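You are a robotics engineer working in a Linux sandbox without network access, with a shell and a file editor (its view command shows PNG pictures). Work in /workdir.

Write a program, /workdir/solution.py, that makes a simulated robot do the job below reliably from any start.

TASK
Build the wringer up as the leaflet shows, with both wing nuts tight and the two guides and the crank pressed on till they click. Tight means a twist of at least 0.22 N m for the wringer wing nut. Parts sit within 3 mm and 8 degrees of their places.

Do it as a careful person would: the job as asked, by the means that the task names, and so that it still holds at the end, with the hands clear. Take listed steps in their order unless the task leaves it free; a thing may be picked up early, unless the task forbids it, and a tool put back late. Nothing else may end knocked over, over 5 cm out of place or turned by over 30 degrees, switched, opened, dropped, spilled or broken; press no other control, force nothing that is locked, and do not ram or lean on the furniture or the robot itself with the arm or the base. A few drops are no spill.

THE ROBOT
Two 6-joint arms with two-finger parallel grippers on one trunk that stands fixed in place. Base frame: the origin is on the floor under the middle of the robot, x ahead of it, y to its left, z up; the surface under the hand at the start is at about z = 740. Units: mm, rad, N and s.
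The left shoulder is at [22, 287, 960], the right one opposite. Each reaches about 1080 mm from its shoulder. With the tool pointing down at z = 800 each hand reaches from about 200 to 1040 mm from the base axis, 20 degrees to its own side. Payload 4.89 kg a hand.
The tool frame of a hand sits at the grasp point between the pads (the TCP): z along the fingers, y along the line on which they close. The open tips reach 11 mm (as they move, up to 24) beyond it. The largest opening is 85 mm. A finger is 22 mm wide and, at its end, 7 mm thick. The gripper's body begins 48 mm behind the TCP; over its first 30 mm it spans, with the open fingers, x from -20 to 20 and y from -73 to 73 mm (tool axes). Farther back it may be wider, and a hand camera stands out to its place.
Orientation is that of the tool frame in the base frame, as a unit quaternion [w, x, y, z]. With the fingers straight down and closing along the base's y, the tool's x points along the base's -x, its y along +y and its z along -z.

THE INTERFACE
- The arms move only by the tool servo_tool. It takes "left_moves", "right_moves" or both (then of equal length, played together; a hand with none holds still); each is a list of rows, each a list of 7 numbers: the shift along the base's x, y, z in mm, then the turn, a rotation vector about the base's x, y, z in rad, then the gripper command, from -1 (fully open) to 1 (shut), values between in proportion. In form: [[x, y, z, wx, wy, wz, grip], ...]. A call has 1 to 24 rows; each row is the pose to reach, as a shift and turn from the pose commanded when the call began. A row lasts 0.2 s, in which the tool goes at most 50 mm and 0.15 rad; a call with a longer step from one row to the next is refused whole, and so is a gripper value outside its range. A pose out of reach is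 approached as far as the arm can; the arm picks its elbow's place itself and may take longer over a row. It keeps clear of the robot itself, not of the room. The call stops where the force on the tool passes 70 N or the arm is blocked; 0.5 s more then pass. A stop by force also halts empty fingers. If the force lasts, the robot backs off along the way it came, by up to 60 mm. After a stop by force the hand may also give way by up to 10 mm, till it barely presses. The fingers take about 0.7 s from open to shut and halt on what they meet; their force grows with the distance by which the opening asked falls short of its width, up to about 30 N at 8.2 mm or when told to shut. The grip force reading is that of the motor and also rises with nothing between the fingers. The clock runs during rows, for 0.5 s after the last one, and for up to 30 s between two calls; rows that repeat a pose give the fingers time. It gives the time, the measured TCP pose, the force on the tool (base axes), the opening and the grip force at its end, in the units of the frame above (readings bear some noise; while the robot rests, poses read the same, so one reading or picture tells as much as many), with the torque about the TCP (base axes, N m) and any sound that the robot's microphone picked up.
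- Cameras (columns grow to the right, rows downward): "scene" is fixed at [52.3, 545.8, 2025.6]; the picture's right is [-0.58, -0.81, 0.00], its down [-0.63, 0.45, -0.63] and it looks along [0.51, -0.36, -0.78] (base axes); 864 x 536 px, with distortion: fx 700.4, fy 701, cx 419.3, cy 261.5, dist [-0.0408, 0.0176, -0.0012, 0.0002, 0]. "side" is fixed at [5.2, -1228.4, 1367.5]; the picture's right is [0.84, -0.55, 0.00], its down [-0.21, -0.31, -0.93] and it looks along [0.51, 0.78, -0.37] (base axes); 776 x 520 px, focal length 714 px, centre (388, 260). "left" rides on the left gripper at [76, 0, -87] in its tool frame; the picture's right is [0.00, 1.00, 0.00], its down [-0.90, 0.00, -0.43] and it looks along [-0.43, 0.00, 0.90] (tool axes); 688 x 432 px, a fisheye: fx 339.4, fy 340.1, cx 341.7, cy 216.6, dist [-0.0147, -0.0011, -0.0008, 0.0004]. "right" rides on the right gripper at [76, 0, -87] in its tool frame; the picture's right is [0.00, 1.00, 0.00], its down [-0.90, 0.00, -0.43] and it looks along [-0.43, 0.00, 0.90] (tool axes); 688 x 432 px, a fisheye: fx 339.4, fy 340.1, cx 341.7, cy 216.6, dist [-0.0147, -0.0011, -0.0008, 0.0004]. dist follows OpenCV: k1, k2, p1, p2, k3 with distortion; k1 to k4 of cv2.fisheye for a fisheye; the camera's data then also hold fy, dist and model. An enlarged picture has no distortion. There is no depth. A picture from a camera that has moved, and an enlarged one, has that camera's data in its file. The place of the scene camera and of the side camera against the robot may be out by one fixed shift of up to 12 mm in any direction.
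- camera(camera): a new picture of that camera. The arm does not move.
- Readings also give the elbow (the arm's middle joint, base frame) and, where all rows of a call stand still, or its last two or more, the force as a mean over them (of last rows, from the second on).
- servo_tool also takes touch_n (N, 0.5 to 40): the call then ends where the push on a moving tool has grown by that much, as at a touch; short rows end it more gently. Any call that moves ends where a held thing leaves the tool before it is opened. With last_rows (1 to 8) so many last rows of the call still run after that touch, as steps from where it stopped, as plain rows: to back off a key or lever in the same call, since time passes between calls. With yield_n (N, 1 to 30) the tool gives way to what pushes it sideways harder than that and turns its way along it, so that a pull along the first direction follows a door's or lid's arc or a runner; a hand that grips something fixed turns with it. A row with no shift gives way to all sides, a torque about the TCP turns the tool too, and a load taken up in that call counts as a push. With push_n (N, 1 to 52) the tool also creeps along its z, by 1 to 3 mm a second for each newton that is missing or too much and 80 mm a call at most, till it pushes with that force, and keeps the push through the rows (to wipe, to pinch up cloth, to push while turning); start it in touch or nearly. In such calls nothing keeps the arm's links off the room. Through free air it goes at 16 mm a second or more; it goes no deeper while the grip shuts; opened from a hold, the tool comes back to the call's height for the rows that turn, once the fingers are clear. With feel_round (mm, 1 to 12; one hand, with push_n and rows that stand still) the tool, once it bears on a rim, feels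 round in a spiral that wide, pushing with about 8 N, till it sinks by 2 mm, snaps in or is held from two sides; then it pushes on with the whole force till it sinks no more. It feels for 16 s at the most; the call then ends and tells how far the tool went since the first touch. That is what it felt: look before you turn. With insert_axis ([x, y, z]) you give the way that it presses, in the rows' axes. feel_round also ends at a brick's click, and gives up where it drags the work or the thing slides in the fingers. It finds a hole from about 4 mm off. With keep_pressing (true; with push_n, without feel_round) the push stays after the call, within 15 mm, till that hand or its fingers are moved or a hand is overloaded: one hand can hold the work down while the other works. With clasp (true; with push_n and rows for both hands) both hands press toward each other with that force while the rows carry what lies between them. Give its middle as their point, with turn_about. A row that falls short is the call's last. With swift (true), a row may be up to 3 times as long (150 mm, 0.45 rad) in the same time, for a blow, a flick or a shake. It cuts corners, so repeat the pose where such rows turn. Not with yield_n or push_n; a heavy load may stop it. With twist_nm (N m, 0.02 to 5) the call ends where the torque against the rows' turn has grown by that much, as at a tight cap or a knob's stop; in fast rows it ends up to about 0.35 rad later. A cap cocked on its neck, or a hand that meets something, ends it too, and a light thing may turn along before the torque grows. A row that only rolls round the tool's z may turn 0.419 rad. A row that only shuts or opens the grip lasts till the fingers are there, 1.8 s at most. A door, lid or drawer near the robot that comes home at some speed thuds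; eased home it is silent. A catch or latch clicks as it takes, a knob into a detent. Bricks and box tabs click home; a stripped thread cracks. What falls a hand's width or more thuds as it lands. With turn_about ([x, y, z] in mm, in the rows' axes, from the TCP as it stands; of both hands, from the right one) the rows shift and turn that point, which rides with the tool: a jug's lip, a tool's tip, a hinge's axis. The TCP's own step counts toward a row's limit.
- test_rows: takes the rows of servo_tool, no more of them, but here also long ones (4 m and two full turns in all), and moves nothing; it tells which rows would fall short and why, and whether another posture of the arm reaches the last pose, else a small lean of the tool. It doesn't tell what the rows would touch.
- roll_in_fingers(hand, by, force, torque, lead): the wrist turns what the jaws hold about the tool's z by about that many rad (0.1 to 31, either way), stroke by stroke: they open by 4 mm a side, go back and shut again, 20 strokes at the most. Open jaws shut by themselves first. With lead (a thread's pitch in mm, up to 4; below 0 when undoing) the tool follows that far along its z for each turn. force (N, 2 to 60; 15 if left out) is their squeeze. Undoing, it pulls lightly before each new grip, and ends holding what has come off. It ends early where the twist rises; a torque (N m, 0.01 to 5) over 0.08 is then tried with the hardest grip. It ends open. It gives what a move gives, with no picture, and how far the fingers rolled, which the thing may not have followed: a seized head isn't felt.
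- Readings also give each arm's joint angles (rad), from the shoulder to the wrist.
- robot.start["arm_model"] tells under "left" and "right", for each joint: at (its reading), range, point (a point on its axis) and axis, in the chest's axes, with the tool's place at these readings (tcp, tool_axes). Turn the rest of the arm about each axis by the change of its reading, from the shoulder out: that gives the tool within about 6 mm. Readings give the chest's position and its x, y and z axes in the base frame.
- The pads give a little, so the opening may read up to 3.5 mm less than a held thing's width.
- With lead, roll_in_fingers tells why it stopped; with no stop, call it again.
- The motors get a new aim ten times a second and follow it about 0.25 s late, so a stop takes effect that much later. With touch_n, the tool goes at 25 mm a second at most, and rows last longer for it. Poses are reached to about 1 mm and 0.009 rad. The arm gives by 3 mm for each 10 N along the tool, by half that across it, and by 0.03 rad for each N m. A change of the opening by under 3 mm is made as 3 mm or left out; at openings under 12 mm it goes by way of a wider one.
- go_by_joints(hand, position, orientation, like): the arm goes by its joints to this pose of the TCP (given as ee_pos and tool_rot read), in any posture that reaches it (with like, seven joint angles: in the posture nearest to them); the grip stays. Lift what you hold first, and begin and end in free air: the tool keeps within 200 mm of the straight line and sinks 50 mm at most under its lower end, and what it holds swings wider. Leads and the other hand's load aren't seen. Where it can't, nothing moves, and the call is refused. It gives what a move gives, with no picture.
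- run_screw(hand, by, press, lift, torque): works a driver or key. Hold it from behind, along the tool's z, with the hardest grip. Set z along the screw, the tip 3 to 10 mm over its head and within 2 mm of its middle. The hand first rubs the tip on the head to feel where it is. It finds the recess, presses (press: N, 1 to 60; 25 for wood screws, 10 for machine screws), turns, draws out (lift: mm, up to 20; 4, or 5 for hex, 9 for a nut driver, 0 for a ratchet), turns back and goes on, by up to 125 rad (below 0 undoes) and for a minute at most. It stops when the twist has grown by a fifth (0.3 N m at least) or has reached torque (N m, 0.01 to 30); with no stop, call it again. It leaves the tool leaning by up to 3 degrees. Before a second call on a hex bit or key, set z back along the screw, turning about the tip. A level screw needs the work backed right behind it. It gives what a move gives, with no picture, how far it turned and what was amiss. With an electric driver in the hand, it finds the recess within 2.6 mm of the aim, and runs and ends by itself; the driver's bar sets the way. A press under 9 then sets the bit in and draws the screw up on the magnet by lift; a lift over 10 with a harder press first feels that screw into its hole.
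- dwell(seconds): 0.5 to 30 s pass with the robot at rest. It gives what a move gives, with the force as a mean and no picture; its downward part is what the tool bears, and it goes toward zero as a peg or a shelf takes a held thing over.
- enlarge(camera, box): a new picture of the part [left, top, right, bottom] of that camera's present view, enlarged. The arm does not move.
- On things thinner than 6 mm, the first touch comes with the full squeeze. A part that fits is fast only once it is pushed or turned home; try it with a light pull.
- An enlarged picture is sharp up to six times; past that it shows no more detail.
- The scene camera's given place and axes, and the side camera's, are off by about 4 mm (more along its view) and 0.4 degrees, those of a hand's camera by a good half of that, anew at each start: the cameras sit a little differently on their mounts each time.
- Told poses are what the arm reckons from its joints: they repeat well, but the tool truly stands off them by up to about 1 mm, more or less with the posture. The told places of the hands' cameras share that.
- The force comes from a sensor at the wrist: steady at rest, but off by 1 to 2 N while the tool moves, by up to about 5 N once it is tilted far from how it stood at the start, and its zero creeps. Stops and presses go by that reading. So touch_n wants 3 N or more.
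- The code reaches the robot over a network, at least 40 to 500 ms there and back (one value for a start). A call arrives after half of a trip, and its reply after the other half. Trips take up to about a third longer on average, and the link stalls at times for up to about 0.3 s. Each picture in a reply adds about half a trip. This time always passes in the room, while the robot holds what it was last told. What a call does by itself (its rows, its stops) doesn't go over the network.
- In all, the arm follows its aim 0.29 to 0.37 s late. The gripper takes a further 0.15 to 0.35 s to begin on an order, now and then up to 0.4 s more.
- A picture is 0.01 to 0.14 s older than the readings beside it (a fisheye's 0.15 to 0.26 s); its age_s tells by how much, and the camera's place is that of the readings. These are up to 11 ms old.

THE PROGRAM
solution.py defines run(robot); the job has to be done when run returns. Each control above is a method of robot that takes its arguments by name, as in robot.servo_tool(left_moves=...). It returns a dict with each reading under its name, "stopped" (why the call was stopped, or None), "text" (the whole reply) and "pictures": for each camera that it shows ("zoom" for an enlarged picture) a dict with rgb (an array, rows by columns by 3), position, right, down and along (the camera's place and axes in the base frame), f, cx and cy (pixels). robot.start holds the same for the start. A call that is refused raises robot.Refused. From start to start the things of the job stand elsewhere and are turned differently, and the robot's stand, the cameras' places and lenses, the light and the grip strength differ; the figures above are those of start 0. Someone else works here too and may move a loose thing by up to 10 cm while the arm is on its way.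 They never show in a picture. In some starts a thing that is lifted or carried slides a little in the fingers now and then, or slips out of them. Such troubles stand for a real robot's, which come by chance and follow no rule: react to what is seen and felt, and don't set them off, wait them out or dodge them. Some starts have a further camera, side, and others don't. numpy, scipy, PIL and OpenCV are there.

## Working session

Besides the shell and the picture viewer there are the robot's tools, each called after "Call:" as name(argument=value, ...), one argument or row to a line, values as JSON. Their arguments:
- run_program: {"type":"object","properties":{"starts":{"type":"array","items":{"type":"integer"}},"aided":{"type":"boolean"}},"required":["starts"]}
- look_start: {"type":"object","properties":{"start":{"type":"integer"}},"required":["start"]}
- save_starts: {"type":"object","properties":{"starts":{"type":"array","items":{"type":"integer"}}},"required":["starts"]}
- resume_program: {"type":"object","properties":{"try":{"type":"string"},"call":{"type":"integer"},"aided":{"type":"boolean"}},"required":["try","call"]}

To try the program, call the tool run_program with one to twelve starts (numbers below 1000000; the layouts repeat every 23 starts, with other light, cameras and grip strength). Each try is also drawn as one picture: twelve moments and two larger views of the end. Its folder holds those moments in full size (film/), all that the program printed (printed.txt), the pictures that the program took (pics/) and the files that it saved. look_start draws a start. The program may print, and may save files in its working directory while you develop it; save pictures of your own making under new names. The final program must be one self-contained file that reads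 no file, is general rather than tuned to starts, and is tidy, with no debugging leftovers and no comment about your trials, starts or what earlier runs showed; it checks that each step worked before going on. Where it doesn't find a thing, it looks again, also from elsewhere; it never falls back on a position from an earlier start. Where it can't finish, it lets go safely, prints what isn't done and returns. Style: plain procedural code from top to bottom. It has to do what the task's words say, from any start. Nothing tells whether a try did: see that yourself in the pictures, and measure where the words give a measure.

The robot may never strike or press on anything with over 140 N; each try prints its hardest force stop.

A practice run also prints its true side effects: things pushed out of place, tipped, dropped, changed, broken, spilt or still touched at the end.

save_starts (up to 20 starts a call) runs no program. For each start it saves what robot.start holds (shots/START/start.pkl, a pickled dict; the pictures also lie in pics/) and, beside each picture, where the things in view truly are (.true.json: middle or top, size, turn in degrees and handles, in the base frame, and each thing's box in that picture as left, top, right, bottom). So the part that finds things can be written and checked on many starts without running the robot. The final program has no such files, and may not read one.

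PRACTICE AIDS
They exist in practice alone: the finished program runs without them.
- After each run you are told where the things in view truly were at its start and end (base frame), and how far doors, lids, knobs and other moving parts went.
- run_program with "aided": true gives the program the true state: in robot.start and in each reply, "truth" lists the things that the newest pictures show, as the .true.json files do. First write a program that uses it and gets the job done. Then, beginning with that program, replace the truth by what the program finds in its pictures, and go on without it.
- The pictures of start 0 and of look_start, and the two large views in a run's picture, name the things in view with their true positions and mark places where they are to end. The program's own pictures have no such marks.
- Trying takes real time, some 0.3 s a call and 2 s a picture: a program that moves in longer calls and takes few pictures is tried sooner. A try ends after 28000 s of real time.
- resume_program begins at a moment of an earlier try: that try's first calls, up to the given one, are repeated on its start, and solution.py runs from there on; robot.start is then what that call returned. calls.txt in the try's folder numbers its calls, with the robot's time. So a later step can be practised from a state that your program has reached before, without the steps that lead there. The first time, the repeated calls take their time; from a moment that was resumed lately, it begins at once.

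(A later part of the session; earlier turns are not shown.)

```bash
cd /workdir; cat dev/pp.py; cat dev/src/09_fit.py
```

```text
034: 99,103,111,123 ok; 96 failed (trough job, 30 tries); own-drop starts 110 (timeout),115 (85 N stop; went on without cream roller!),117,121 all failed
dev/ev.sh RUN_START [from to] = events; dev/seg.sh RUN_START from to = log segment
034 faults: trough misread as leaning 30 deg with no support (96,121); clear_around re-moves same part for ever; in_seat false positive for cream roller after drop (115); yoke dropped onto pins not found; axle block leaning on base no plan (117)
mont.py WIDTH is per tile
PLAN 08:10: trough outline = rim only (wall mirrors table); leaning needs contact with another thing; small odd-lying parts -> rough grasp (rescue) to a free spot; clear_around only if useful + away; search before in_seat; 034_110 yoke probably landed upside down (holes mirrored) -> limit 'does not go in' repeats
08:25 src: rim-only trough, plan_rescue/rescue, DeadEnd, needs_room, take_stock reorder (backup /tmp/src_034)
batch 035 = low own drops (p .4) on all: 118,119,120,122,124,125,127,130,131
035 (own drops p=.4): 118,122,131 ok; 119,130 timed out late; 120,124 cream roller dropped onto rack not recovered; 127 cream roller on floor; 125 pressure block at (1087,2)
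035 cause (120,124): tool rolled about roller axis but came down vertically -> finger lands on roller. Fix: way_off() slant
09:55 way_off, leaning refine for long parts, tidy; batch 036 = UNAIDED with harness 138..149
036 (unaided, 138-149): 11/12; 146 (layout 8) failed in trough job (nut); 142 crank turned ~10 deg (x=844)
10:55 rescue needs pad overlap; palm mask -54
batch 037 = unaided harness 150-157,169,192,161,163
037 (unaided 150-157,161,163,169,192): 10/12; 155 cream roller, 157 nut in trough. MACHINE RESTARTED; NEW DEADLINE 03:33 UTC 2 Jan
12:35 runs/033+ emptied by the restart; ev.sh/seg.sh/odd.sh/e17.py recreated. batch 038 = aided: 155,157 plain; roller drops on others
13:10 batch 039 = PLAIN final (src_037), unaided: 20,21,22,162,164-168,170-172
039 (PLAIN final, unaided): 10/12; 20: guide on floor (no slip message), 162: crank 'not home yet' x27 after a slip. All 23 layouts now seen. Valid fallback = bak/src_037
dev/pp.py RUN_START 'calls' cols w = montage of a plain run's pictures
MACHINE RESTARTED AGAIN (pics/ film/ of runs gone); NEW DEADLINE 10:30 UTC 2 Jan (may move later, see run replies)
039_20: slipped nut landed where a lying guide was; guide then on the floor. 039_162: crank slipped before its seat, stayed STANDING ON ITS HANDLE (unknown rest); in_seat false positive; press met nothing 27x
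PLAN 15:00: (1) risk-aware carrying route (not over frame / lying guides / near edge); (2) generic any-pose recognition + rescue; (3) press that meets nothing = part absent
src: lane()/carrying_line()/fall_harm() added to 05_moves (FRAME_HARM const temporary); DRAW=1 python3 dry.py N draws carry paths to pics/m1.png
p13.py map: behind the built frame (|y-fy|<130, x>890) ~40% unreachable, front all reachable -> lanes in front. e18.py (needs ONLY, DROP_P, DROP_MAX) = own drops anywhere on a carry; log lines DROP / AFTER. e17 obsolete
15:40 batch 040 = aided own drops (e18 p=.6 max 2) on 200..211
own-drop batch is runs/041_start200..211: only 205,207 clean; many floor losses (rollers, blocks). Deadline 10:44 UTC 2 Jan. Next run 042
PLAN 18:00: (1) margin shrinks near the goal -> lower carries (board, guide, trough); (2) multi-view any-pose locate()/study replaces weak make_sure + seat check after slips; (3) generic rescue w/ put-down toward a rest; (4) press meeting nothing -> forget. solution.py reset to src_037 (not run since)
18:10 merging loc.py into src (study(), locate(), at_seat(), doubt(), generic rescue). backup before: bak/src_041b
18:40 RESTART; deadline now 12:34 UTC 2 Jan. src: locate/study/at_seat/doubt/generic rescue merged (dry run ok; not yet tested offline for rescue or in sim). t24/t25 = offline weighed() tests
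#!/usr/bin/env python3
# pp.py RUN_START from_call to_call [cols] [width] : montage of a plain run's pictures -> pics/m1.png
import sys,glob,cv2,numpy as np
r,s=sys.argv[1].split('_');d=f'/workdir/runs/{int(r):03d}_start{s}'
calls=[l.split() for l in open(d+'/calls.txt')];e=[c for c in calls if c[3] in('enlarge','camera')]
fs=sorted([f for f in glob.glob(d+'/pics/*.png') if '/000_' not in f],key=lambda f:int(f.split('/')[-1].split('_')[0]))
print(len(e),len(fs))
want=eval(sys.argv[2]);cols=int(sys.argv[3]) if len(sys.argv)>3 else 5;w=int(sys.argv[4]) if len(sys.argv)>4 else 300
ims=[]
for c,f in zip(e,fs):
    if int(c[0]) in want:
        im=cv2.resize(cv2.imread(f),(w,w),interpolation=cv2.INTER_AREA);cv2.putText(im,f'{c[0]} {c[1]}s',(4,16),0,.55,(0,255,255),2);ims.append(im)
ims+=[ims[0]*0]*(-len(ims)%cols)
cv2.imwrite('/workdir/pics/m1.png',np.vstack([np.hstack(ims[i:i+cols]) for i in range(0,len(ims),cols)]))
# ---------------------------------------------------------------- fitting

PITCH, TIGHT = 1, 0.35
TOPS = {"feed board": 12, "guide": 32.8, "crank": 26}
CRANK_SAG = 9

# How well outline and colours together have to agree with a picture for a part to count as seen in its seat.
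SEEN = {"trough": 1.6, "axle block": 0.85, "cream roller": 1.2, "red roller": 1.7, "pressure block": 1.2, "spring": 1.2,
        "yoke": 1.1, "wing nut": 0.55, "feed board": 1.2, "guide": 0.85, "crank": 0.6}


def sight_frame(arm):
    """By how much the frame, as the hand's camera sees it from here, stands off its noted pose."""
    others = besides(world.frame) + ([carried(arm)] if arm.load else [])
    T, _ = refine([snap(arm)], thing("frame", arm.frame), others, (0.7, 0.7, 0.02, 0.0002, 0.0002, 0.001), (2, 1.5, 1, 0.6, 0.4))
    return shift(z=world.table_z - T[2, 3]) @ T @ inv(world.frame.pose)


def backed(job, T, distance):
    """T moved along the way out of the seat to that distance from it."""
    return shift(*job.out * (distance - standoff(job, T))) @ T


def aims(job, goal):
    """The goal, and then goals a little to each side of it."""
    u = unit(across(np.array([1.0, 0, 0]), job.out))
    return [goal] + [shift(*radius * (np.cos(angle) * u + np.sin(angle) * np.cross(job.out, u))) @ goal
                     for radius in (0.9, 1.8) for angle in np.arange(0, 6.2, 0.95 / radius)]


def wiggle(arm, job, aim):
    """Wiggles a long part under a light push, so that both of its ends find their way in."""
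    low = inv(world.frame.pose) @ backed(job, aim, standoff(job, carried(arm).pose) - 3.5)
    waves = np.sin(np.linspace(0, 2 * np.pi, 45)[1:, None] * (5, 2, 0, 0, 0, 3)) * (1.3, 2.8, 0, 0, 0, 0.018)
    bring(arm, [world.frame.pose @ nudged(low, wave) for wave in waves], bearing=True)


def slide_in(arm, job, goal):
    """Slides the load to the goal. On a rim it tries a little to each side; where it rubs, it gives way."""
    enough = standoff(job, goal) + (1.3 if job.kind == "trough" else 2)
    pushes = (10, 12, 14) if job.kind == "crank" else (6, 8, 11, 14, 14)
    for aim in aims(job, goal):
        bring(arm, [backed(job, aim, job.entry + 3)], 0.5)
        free = arm.force
        for push in pushes:
            bring(arm, [shift(*job.out * (2 - pushes[0])) @ aim], touch_n=push)
            if standoff(job, carried(arm).pose) > enough and SHAPES[job.kind].radius > 80 and push < 14:
                wiggle(arm, job, aim)
                bring(arm, [shift(*job.out * -4) @ aim], touch_n=push)
            if standoff(job, carried(arm).pose) > enough and job.kind != "crank":
                measure_load(arm)
            distance = standoff(job, carried(arm).pose)
            if distance <= enough:
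                return True
            if distance > job.entry - 3:
                break
            aim = shift(*across(arm.force - free, job.out) / 5) @ aim
    return False


def start_thread(arm, job, goal):
    """Sets the nut on its stud and turns it under a light push, till it stays on against a pull."""
    for aim in aims(job, goal):
        bring(arm, [backed(job, aim, job.entry + 3)] * 3)
        free = arm.force
        bring(arm, [backed(job, aim, job.entry - 7)], 0.03, touch_n=4)
        height = standoff(job, carried(arm).pose)
        for start in (0, 60):
            bring(arm, [backed(job, aim, height - 2) @ turn("z", -start - a) for a in range(0, 61, 6)], bearing=True)
            height = standoff(job, carried(arm).pose)
        bring(arm, [backed(job, aim, height + 3) @ turn("z", -120)] * 3, bearing=True)
        if (free - arm.force) @ job.out > 3:
            bring(arm, [backed(job, aim, height) @ turn("z", -120)], bearing=True)
            return True
    return False


def in_seat(arm, job):
    """Whether the hand's camera sees the job's part in its seat, from here or from elsewhere."""
    item, others = thing(job.kind, job.seat), besides(job.part)
    for view in [arm.tool] + frame_views(arm)[1:4]:
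        if view is not arm.tool:
            travel(arm, view, 85)
        pic = snap(arm, item)
        _, agree = refine([pic], item, others, SEATED, (3, 2, 1, 0.6))
        share, match = colour_match(pic, item, others)
        if share > 0.1 and agree + match > SEEN[job.kind]:
            return True
    return False


def at_seat(job, T):
    """Whether a part at T sits in the job's seat, or so that it is worth trying to drive it home."""
    if job.kind not in (*TOPS, "wing nut"):
        return apart(job.kind, nearest_alike(job.kind, T, job.seat), job.seat) < 4.5
    return (norm(across(T[:3, 3] - job.seat[:3, 3], job.out)) < 3.5 and standoff(job, T) < job.entry + 1
            and T[:3, 2] @ job.out > 0.9 and job.doubts % 4 != 3)


def note_seated(arm, job, T):
    job.arm, job.part, job.left_at = arm, thing(job.kind, job.seat), T
    job.part.fitted = True
    world.things.append(job.part)


def doubt(job, reason):
    """The setback after which the job's part counts as loose again, and has to be studied."""
    item, job.part, job.doubts = job.part, None, job.doubts + 1
    item.fitted = False
    return unclear(item, reason) if job.doubts < 7 else DeadEnd(reason)


def fit(arm, job, goal):
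    """Brings the load before its seat, looks at both, puts it in and lets go."""
    travel(arm, backed(job, goal, clear_of(job)) @ inv(arm.load.grip))
    measure_load(arm)
    if (start_thread if job.kind == "wing nut" else slide_in)(arm, job, sight_frame(arm) @ goal):
        item = let_go(arm, 6)
        forget(item)
        note_seated(arm, job, item.pose)
    follow(arm, [shift(*job.out * max(clear_of(job), 40)) @ arm.aim], 0.4)
    if arm.load:
        raise DeadEnd(f"the {job.kind} does not go in")
    if not in_seat(arm, job):
        raise doubt(job, f"the {job.kind} is not seen in its place")


def tighten(job):
    """Runs a nut down its stud. Tells whether it is tight on the yoke."""
    arm = job.arm
    hold = min((hold for hold in HOLDS[job.kind] if hold.fits), key=lambda hold: remoteness(job.left_at @ hold.tool, arm.tool))
    travel(arm, shift(z=30) @ job.left_at @ hold.tool, hold.width + JAW_PLAY)
    follow(arm, [job.left_at @ hold.tool], touch_n=5)
    for _ in range(6):
        reply = note(world.robot.roll_in_fingers(hand=arm.name, by=31, lead=PITCH, torque=TIGHT))
        arm.aim, arm.jaws = arm.tool, 1 - arm.opening / 42.5
        turns = float(re.search(r"fingers rolled: (\S+)", reply["text"])[1]) / (2 * np.pi)
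        job.left_at = backed(job, job.left_at, max(0, standoff(job, job.left_at) - turns * PITCH))
        if "torque asked for" in reply["text"]:
            break
    tight = "torque asked for" in reply["text"] and standoff(job, job.left_at) < 2.5
    rise(arm, OVER_ALL)
    if tight:
        world.things.append(thing("wings", job.seat))
    return tight


def pressing_pose(job):
    """The roomiest pose in which a corner of the shut fingers stands over the part's top."""
    def cost(T):
        way = [shift(*job.out * -d) @ T for d in (12, 5)] + way_up(job.arm, T, OVER_ALL)
        return (strain(job.arm, T) + 1.5 * T[:3, 2] @ job.out + mistrust(T)
                + tightness(room_along(job.arm, way, 0, besides(job.part)), 2)
                + tightness(3 * room_along(job.arm, way[1:], 0, [job.part]), 2))

    poses = [job.seat @ shift(z=TOPS[job.kind] + 15) @ turn("z", heading) @ turn("y", -tilt) @ shift(7.5, 0, -5)
             @ turn("z", flip) @ DOWN @ shift(z=-tip(0))
             for heading, tilt, flip in product(range(0, 360, 30), (15, 22, 30, 38, 45), (0, 180))]
    least, T = min(((cost(T), T) for T in poses if strain(job.arm, T) < np.inf), key=lambda entry: entry[0], default=(np.inf, None))
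    if least == np.inf:
        job.arm = next(arm for arm in world.arms if arm is not job.arm)
        raise Setback(f"there is no room to press the {job.kind} home")
    return T


def press(job):
    """Presses on the part with shut fingers. Tells whether the board lies down, or another part has clicked.

    A crank that is let go sags on its axle, so the fingers meet it low and rub it up straight.
    """
    arm, start = job.arm, pressing_pose(job)
    sag, force = CRANK_SAG * (job.kind == "crank"), 8 if job.kind == "feed board" else 55
    world.tried.append(start)
    rise(arm, 150)
    travel(arm, shift(*job.out * 1.5 * sag) @ shift(z=-sag) @ start, 0)
    free = arm.force
    follow(arm, [shift(*job.out * -15) @ shift(z=-sag) @ start], 0.04, touch_n=4)
    for _ in range(sag // 3):
        follow(arm, [shift(*job.out * -2.7) @ shift(z=3.2) @ arm.aim], 0.03, bearing=True)
    for _ in range(25):
        if not world.clicked and (arm.force - free) @ job.out < force and between(arm.tool, start)[:3] @ job.out < 15:
            follow(arm, [shift(*job.out * -1.5) @ arm.aim], bearing=True)
    proud = 10 - between(arm.tool, start)[:3] @ job.out
    follow(arm, [shift(*job.out * 1.5 * sag) @ start], 0.2)
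    rise(arm, OVER_ALL)
    return abs(proud + 1) < 2.5 if job.kind == "feed board" else world.clicked


def secure(job):
    """Tightens a seated part or presses it home, if it needs that."""
    if job.kind == "wing nut":
        job.done = tighten(job)
    else:
        job.done = job.kind not in TOPS or world.clicked or press(job)
    if not job.done:
        raise doubt(job, f"the {job.kind} is not home yet")
```

```bash
cd /workdir; cat dev/src/01_head.py dev/src/03_reach.py dev/src/05_moves.py
```

```text
"""Builds the hand wringer in the order of its leaflet.

The hand cameras find every part by matching its shape to the pictures. A part is picked up,
put down and taken anew until it lies well in a hand that reaches its place, and is then
fitted by sight and by touch. Lengths are in mm; a pose is a 4 x 4 matrix.
"""
import re
from functools import lru_cache
from itertools import product, takewhile
from types import SimpleNamespace as Record

import cv2
import numpy as np
from numpy.linalg import inv, norm
from scipy.ndimage import maximum_filter1d
from scipy.spatial import ConvexHull
from scipy.spatial.transform import Rotation


# ---------------------------------------------------------------- poses

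def pose(axes, origin=(0, 0, 0)):
    T = np.eye(4)
    T[:3, :3], T[:3, 3] = axes, origin
    return T


def shift(x=0, y=0, z=0):
    return pose(np.eye(3), (x, y, z))


def turn(axis, degrees):
    i, j = {"x": (1, 2), "y": (2, 0), "z": (0, 1)}[axis]
    T = np.eye(4)
    T[i, i] = T[j, j] = np.cos(np.radians(degrees))
    T[j, i] = np.sin(np.radians(degrees))
    T[i, j] = -T[j, i]
    return T


def motion(v):
    """The pose for a shift v[:3] and a rotation vector v[3:]."""
    return pose(cv2.Rodrigues(np.array(v[3:6], float))[0], v[:3])


def nudged(T, v):
    """T shifted, and turned about its own origin, along the outer axes."""
    return pose(motion(v)[:3, :3] @ T[:3, :3], T[:3, 3] + v[:3])


def between(A, B):
    """The nudge that takes A to B."""
    return np.r_[B[:3, 3] - A[:3, 3], Rotation.from_matrix(B[:3, :3] @ A[:3, :3].T).as_rotvec()]


def remoteness(A, B):
    """How far two poses are apart, for points some 100 mm from their origins."""
    return norm(between(A, B) * (1, 1, 1, 100, 100, 100))


def apply(T, points):
    return np.asarray(points, float) @ T[:3, :3].T + T[:3, 3]


def across(v, axis):
    """The part of a vector that lies across the axis."""
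    return v - axis * (v @ axis)


def unit(v):
    return v / (norm(v, axis=-1, keepdims=True) + 1e-12)


# ---------------------------------------------------------------- reach and room

UPPER_ARM, FOREARM, WRIST_ASIDE, WRIST_AHEAD, TOOL_LENGTH = 425, 392, 134, 100, 242
STRETCH, FOREARM_RADIUS, WRIST_RADIUS = 813, 64, 42
OVER_ALL = 270


def posture(arm, T):
    """Heading, the wrist's distance and height, and the tool's pitch, sway and roll, for one pose or many."""
    x, y, z, p = np.moveaxis(T[..., :3, :], (-1, -2), (0, 1))
    wx, wy, wz = ((p - TOOL_LENGTH * z).T - arm.base).T
    heading = np.arctan2(wy, wx) + arm.side * np.arcsin(WRIST_ASIDE / np.hypot(wx, wy).clip(WRIST_ASIDE))
    c, s = np.cos(heading), np.sin(heading)
    pitch = np.arctan2(c * z[0] + s * z[1], -z[2])
    sway = np.arcsin((c * z[1] - s * z[0]).clip(-1, 1))
    roll = np.arctan2(s * x[0] - c * x[1], c * y[1] - s * y[0])
    out, up = c * wx + s * wy - WRIST_AHEAD * np.cos(pitch), wz - WRIST_AHEAD * np.sin(pitch)
    return np.stack([np.degrees(heading), out, up, *np.degrees([pitch, sway, roll])], axis=-1)


def tool_at(arm, q):
    heading, out, up, pitch, sway, roll = q
    return (shift(*arm.base) @ turn("z", heading) @ shift(out, -arm.side * WRIST_ASIDE, up) @ turn("y", -pitch)
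            @ shift(WRIST_AHEAD) @ turn("x", sway) @ shift(z=-TOOL_LENGTH) @ turn("z", roll) @ DOWN)


def strain(arm, T):
    """How awkward tool poses are for the arm; infinite where it can't take them."""
    _, out, up, pitch, sway, roll = np.moveaxis(posture(arm, T), -1, 0)
    spare = STRETCH - np.hypot(out, up)
    possible = (spare > -0.01) & (out > 220) & (abs(pitch - 8) < 62) & (abs(sway) < 56) & (abs(roll) < 168)
    cost = (1 - spare / 15).clip(0) + ((abs(roll) - 150) / 20).clip(0) + (sway / 90) ** 2 + (roll / 400) ** 2
    return np.where(possible, cost, np.inf)


def rod(a, b, radius):
    """A row of balls (x, y, z, radius) from a to b."""
    a, b = np.array([(*a, radius), (*b, radius)])
    count = int(norm(b - a) / min(max(0.8 * radius, 4), 20)) + 1
    return a + (b - a) * np.arange(count + 1)[:, None] / count


@lru_cache(maxsize=None)
def hand_balls(opening):
    w, end = opening / 2, tip(opening)
    swing = np.radians(33) - np.arcsin((w - 5.7) / 57.5)
    inner, outer = (w + 7.5, end - 44.5), (w + 25.5, end - 51)
    knuckle = (30.6 + 31.7 * np.cos(swing), -83.6 + 31.7 * np.sin(swing))
    links = [((10.5,), (w + 0.5, end - 0.5), (w + 7, end - 0.5), 0.5),
             ((2.4, 7.3), (w + 3.75, end - 3.75), (w + 3.75, end - 36), 3.75),
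             ((3,), (w + 5.5, end - 12), (w + 9, end - 36), 5),
             ((7.5,), inner, outer, 6.5), ((4.5, 13.5), inner, (13.2, -77.5), 6.5),
             ((7,), outer, knuckle, 7), ((6,), knuckle, (30.6, -83.6), 8),
             ((3, 8.5), (1, -50.5), (40, -50.5), 2.5), ((5,), (2, -58), (36, -58), 6),
             ((9,), (4, -73), (26, -77), 10), ((16,), (6, -94), (22, -94), 16)]
    quarter = np.vstack([rod((x, *a), (x, *b), radius) for xs, a, b, radius in links for x in xs])
    return np.vstack([quarter * (i, j, 1, 1) for i in SIDES for j in SIDES] + [
        rod((0, 0, -118), (0, 0, -TOOL_LENGTH - 32), 42), rod((78, 0, -102), (78, 0, -112), 20),
        rod((40, 0, -120), (70, 0, -120), 15)] + [rod((x, -20, z), (x, 20, z), 7) for x in (-37, -48) for z in (-85, -98, -111)])


def placed_balls(T, balls):
    return np.hstack([apply(T, balls[:, :3]), balls[:, 3:]])


def arm_balls(arm, T, opening, load=None):
    """Balls that fill the forearm, the wrist, the hand and its load."""
    heading, out, up, pitch, _, _ = posture(arm, T)
    span = np.hypot(out, up)
    rise = np.arctan2(up, out) + np.arccos(min(1, (span ** 2 + UPPER_ARM ** 2 - FOREARM ** 2) / (2 * span * UPPER_ARM)))
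    bend = np.array([out, -arm.side * WRIST_ASIDE, up])
    ahead = turn("y", -pitch)[:3, 0]
    elbow = (UPPER_ARM * np.cos(rise), -5 * arm.side, UPPER_ARM * np.sin(rise))
    links = np.vstack([rod(elbow, (out + 8, -5 * arm.side, up), FOREARM_RADIUS), rod((out, 0, up), bend, WRIST_RADIUS),
                       rod(bend - 25 * ahead, bend + WRIST_AHEAD * ahead, WRIST_RADIUS)])
    balls = [placed_balls(shift(*arm.base) @ turn("z", heading), links), placed_balls(T, hand_balls(round(opening)))]
    return np.vstack(balls + ([placed_balls(T @ load.grip, SHAPES[load.kind].balls)] if load else []))


def box_distance(points, lo, hi):
    distance = np.sqrt(((points - points.clip(lo[:, None], hi[:, None])) ** 2).sum(0))
    return np.where(distance > 0, distance, -np.inf)


def gaps(balls, things, enough=30):
    """The room between each ball and the nearest of the things."""
    room = np.full(len(balls), float(enough))
    low, high = (balls[:, :3] - balls[:, 3:]).min(0), (balls[:, :3] + balls[:, 3:]).max(0)
    for item in things:
        form, centre = SHAPES[item.kind], middle(item)
        if norm(centre - centre.clip(low, high)) > form.radius + enough:
            continue
        points = item.pose[:3, :3].T @ (balls[:, :3] - item.pose[:3, 3]).T
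        near = np.flatnonzero(box_distance(points, *form.extent) - balls[:, 3] < room)
        points, radii = points[:, near], balls[near, 3]
        for planes, bounds in zip(form.planes, form.bounds) if len(near) else ():
            rough = box_distance(points, *bounds) - radii
            i = np.flatnonzero(rough < room[near])
            if len(i):
                exact = (planes[:, :3] @ points[:, i] + planes[:, 3:]).max(0) - radii[i]
                room[near[i]] = np.minimum(room[near[i]], np.maximum(rough[i], exact))
    return room


def gap(item, things, enough=30):
    """The room between a thing and the nearest of these things."""
    pairs = [(item, things)] + [(other, [item]) for other in things]
    return min(gaps(placed_balls(one.pose, SHAPES[one.kind].balls), rest, enough).min() for one, rest in pairs)


def level_of(arm, T, load=None):
    """How high hand and load are over the table."""
    balls = arm_balls(arm, T, 20, load)
    return (balls[:, 2] - balls[:, 3]).min() - world.table_z


def raised(arm, T, level, load=None):
    """T lifted till hand and load are at that level, and drawn in as far as reach and wall ask."""
    balls, q = arm_balls(arm, T, 20, load), posture(arm, T)
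    q[2] += max(0, world.table_z + level - (balls[:, 2] - balls[:, 3]).min())
    q[1] -= max(0, (balls[:, 0] + balls[:, 3]).max() - world.table[1, 0])
    q[1] = min(q[1], np.sqrt(STRETCH ** 2 - q[2] ** 2))
    return tool_at(arm, q)


def way_up(arm, T, level, load=None):
    """Poses from T up to that level."""
    q, top = posture(arm, T), posture(arm, raised(arm, T, level, load))
    way = [np.r_[q[0], min(q[1], np.sqrt(STRETCH ** 2 - up ** 2)), up, q[3:]] for up in np.arange(q[2] + 20, top[2] - 5, 20)]
    return [T] + [tool_at(arm, step) for step in way + [top]]


def way_off(arm, T, level, load=None):
    """The way up from a part. Where the hand leans sideways, it begins along the fingers."""
    slant = across(np.array([0, 0, 1]), T[:3, 1])
    slant = slant[:2] / slant[2] if slant[2] > 0.45 else np.zeros(2)
    return [shift(*slant * min(40, S[2, 3] - T[2, 3])) @ S for S in way_up(arm, T, level, load)]


def room_along(arm, way, opening, things, load=None):
    return gaps(np.vstack([arm_balls(arm, T, opening, load) for T in way]), things).min()


# ---------------------------------------------------------------- moves

class Setback(Exception):
    """A step did not work out; the part has to be looked for and tried anew."""


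class DeadEnd(Setback):
    """A setback after all ways have been tried."""


def note(reply):
    """Takes over the readings of a reply."""
    for arm in world.arms:
        if arm.name + "_ee_pos" in reply:
            w, x, y, z = reply[arm.name + "_tool_rot"]
            arm.tool = pose(Rotation.from_quat([x, y, z, w]).as_matrix(), reply[arm.name + "_ee_pos"])
            arm.opening = reply[arm.name + "_opening"]
            arm.force = np.array(reply[arm.name + "_ft_force"])
            arm.torque = np.array(reply[arm.name + "_ft_torque"])
    for sound in re.findall(r"snap|click|pop", "".join(re.findall(r"heard:.*", reply["text"]))):
        world.clicked = sound != "pop"
    return reply


def play(arm, poses, bearing=False, **options):
    """Plays poses as rows, and keeps track of the pose that is commanded.

    The tool only stands near that pose, and is held off it while it bears on something.
    """
    rows = [[*map(float, between(arm.aim, T)), arm.jaws] for T in poses]
    reply = note(world.robot.servo_tool(**{arm.name + "_moves": rows}, **options))
    world.knocks += bool(re.search("passed its limit|blocked", reply["stopped"] or ""))
    if "row's line" in (reply["stopped"] or ""):
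        passed = [nudged(A, between(A, B) * share) for A, B in zip([arm.aim] + poses, poses)
                  for share in np.linspace(0, 1, 200 // len(poses))]
        arm.aim = min(passed, key=lambda T: remoteness(T, arm.tool))
    elif reply["stopped"] or "push_n" in options:
        arm.aim = arm.tool
    else:
        trust = 0 if bearing else 0.15 if remoteness(poses[-1], arm.tool) < 2.2 else 1
        arm.aim = nudged(poses[-1], trust * between(poses[-1], arm.tool))
    if arm.load and (arm.opening < max(2, arm.load.shut - 9) or "left the tool" in reply["text"]):
        kind, arm.load, world.last_seen = arm.load.kind, None, arm.tool[:3, 3]
        raise Setback(f"the {kind} slipped out of the fingers")
    return reply


def follow(arm, way, pace=1.0, **options):
    """Moves the tool through these poses till something stops it, and slowly after a knock. Gives the last reply."""
    steps, pace = [arm.aim], min(pace, 0.15) if world.knocks else pace
    for T in way:
        last, gap = steps[-1], between(steps[-1], T)
        count = int(max(norm(gap[:3]) / 46, norm(gap[3:]) / 0.135) / pace) + 1
        steps += [nudged(last, gap * (k + 1) / count) for k in range(count)]
    reply = play(arm, steps[1:23], **options)
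    if "left the tool" in reply["text"]:
        return follow(arm, steps[np.argmin([remoteness(T, arm.tool) for T in steps[:23]]):], pace, **options)
    return follow(arm, steps[23:], pace, **options) if steps[23:] and not reply["stopped"] else reply


def bring(arm, poses, pace=1.0, **options):
    """Moves the load through these poses."""
    return follow(arm, [T @ inv(arm.load.grip) for T in poses], pace, **options)


def set_jaws(arm, opening):
    arm.jaws = float(np.clip(1 - opening / 42.5, -1, 1))
    return play(arm, [arm.aim], True)


def rise(arm, level, pace=0.5):
    return follow(arm, way_up(arm, arm.tool, level, arm.load)[1:], pace)


def clear_levels(arm, line, margins):
    """For each pose of a line, the level over which it and those before it are clear of all that is known.

    A load may hang a little lower than it was taken.
    """
    level, levels = 20 if world.surveyed else OVER_ALL, []
    opening, sag = (arm.opening, 8) if arm.load else (70, 0)
    for T, margin in zip(line, margins):
        while level < OVER_ALL:
            column = way_up(arm, raised(arm, T, level - sag, arm.load), OVER_ALL, arm.load)[::1 if arm.load else 2]
            if room_along(arm, column, opening, world.things, arm.load) > margin:
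                break
            level += 12.5
        levels.append(level)
    return levels


def fall_harm(spots, half_size):
    """How bad it is if a load of that size falls on these spots.

    It may leave the table, bounce off the frame or get out of reach behind it, or set another part rolling.
    """
    def near(things, reach):
        return 1 - gaps(np.c_[spots, np.tile((world.table_z + 8, 0), (len(spots), 1))], things, reach).clip(0) / reach

    edge = np.minimum(spots - world.table[0], world.table[1] - spots).min(1)
    x, y = (spots - world.frame.pose[:2, 3]).T
    on_frame = ((95 + x + half_size[0]) / 35).clip(0, 1) * ((165 - abs(y) + half_size[1]) / 35).clip(0, 1)
    rolling = [item for item in loose() if len(SYMMETRIES[item.kind]) > 2 and abs(item.pose[2, 2]) < 0.5]
    return (1 + 40 * np.exp(-edge / 45) + 12 * on_frame + (x - 100).clip(0) / 20
            + 2 * near(world.things, 50) + 10 * near(rolling, 90))


def lane(start, end, half_size):
    """The corners of the line over the table along which a load is best carried."""
    low, high = np.minimum(start, end) - 150, np.maximum(start, end) + 150
    cells = np.moveaxis(np.mgrid[low[0]:high[0]:10, low[1]:high[1]:10], 0, -1)
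    harm = fall_harm(cells.reshape(-1, 2), half_size).reshape(cells.shape[:2])
    spots = np.vstack([start, end, cells[1::3, 1::5].reshape(-1, 2)])
    passed = np.round((np.linspace(spots[:, None], spots, 20) - low) / 10).astype(int).clip(0, np.array(harm.shape) - 1)
    lengths = norm(spots[:, None] - spots, axis=2)
    legs = lengths * harm[passed[..., 0], passed[..., 1]].mean(0) + 40 * (lengths > 0)
    i, j = np.unravel_index((legs[0, :, None] + legs + legs[1]).argmin(), legs.shape)
    return spots[[0, i, j, 1]]


def carrying_line(arm, goal):
    """Poses deep under the lane to the goal, and the room that each of them needs.

    The hand has finished turning before it arrives. Near both ends the steps are short, so less room will do.
    """
    form = SHAPES[arm.load.kind]
    centre = arm.load.grip @ np.r_[form.middle, 1]
    corners = lane((arm.tool @ centre)[:2], (goal @ centre)[:2], np.ptp(apply(goal @ arm.load.grip, form.corners), axis=0) / 2)
    gone = np.cumsum(np.r_[0, norm(np.diff(corners, axis=0), axis=1) + 1e-3])
    a, b, line = posture(arm, arm.tool), posture(arm, goal), []
    run_in = min(80, gone[-1] / 2)
    turning = np.hypot(gone[-1] - run_in, 3 * norm(b[3:] - a[3:]))
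    length = turning + run_in
    steps = np.cumsum(np.minimum(9 * 1.4 ** np.arange(60), 32))
    steps = np.r_[0, steps[steps < length / 2]]
    for step in np.r_[steps, length / 2, length - steps[::-1]]:
        q = a + (b - a) * min(1, step / turning)
        distance = np.interp(step, (0, turning, length), (0, gone[-1] - run_in, gone[-1]))
        spot = [np.interp(distance, gone, values) for values in corners.T]
        for _ in range(3):
            q[:2] = posture(arm, shift(*spot - (tool_at(arm, q) @ centre)[:2]) @ tool_at(arm, q))[:2]
        line.append(shift(z=-400) @ tool_at(arm, q))
    return line, np.minimum(3.5 + 0.22 * np.r_[steps, length / 2, steps[::-1]], 17)


def route(arm, goal):
    """A way to the goal that keeps clear of all that is known. A load is kept low, so that it can't fall far."""
    if arm.load:
        line, margins = carrying_line(arm, goal)
    else:
        a, b = posture(arm, arm.tool), posture(arm, goal)
        line = [tool_at(arm, q) for q in np.linspace(a, b, int(norm((b - a) / (2.5, 40, 50, 7, 7, 7))) + 2)]
        margins = [25] * len(line)
    levels = np.minimum(clear_levels(arm, line, margins), clear_levels(arm, line[::-1], margins)[::-1])
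    if arm.load:
        levels[[0, -1]] = np.maximum(levels[[0, -1]], [level_of(arm, T, arm.load) for T in (arm.tool, goal)])
    levels = maximum_filter1d(levels, 3)
    up, down = way_up(arm, arm.tool, levels[0], arm.load), way_up(arm, goal, levels[-1], arm.load)
    return up[1:-1] + [raised(arm, T, level, arm.load) for T, level in zip(line, levels)] + down[-2::-1]


def travel(arm, goal, opening=None):
    """Goes to the goal through free air, with the other arm out of the way, and sets the jaws up there."""
    for other in world.arms:
        if other is not arm:
            park(other)
    arm.parked = False
    way = route(arm, goal)
    if opening is not None and abs(opening - arm.opening) > 1.5:
        top = int(np.argmax([T[2, 3] for T in way])) + 1
        follow(arm, way[:top])
        set_jaws(arm, opening)
        way = way[top - 1:]
    if stopped := follow(arm, way, 0.7 if arm.load else 1)["stopped"]:
        raise Setback(stopped)


def park(arm):
    if not arm.parked:
        follow(arm, route(arm, tool_at(arm, (arm.side * 45, 350, 420, 0, 0, 0))))
        arm.parked = True
```

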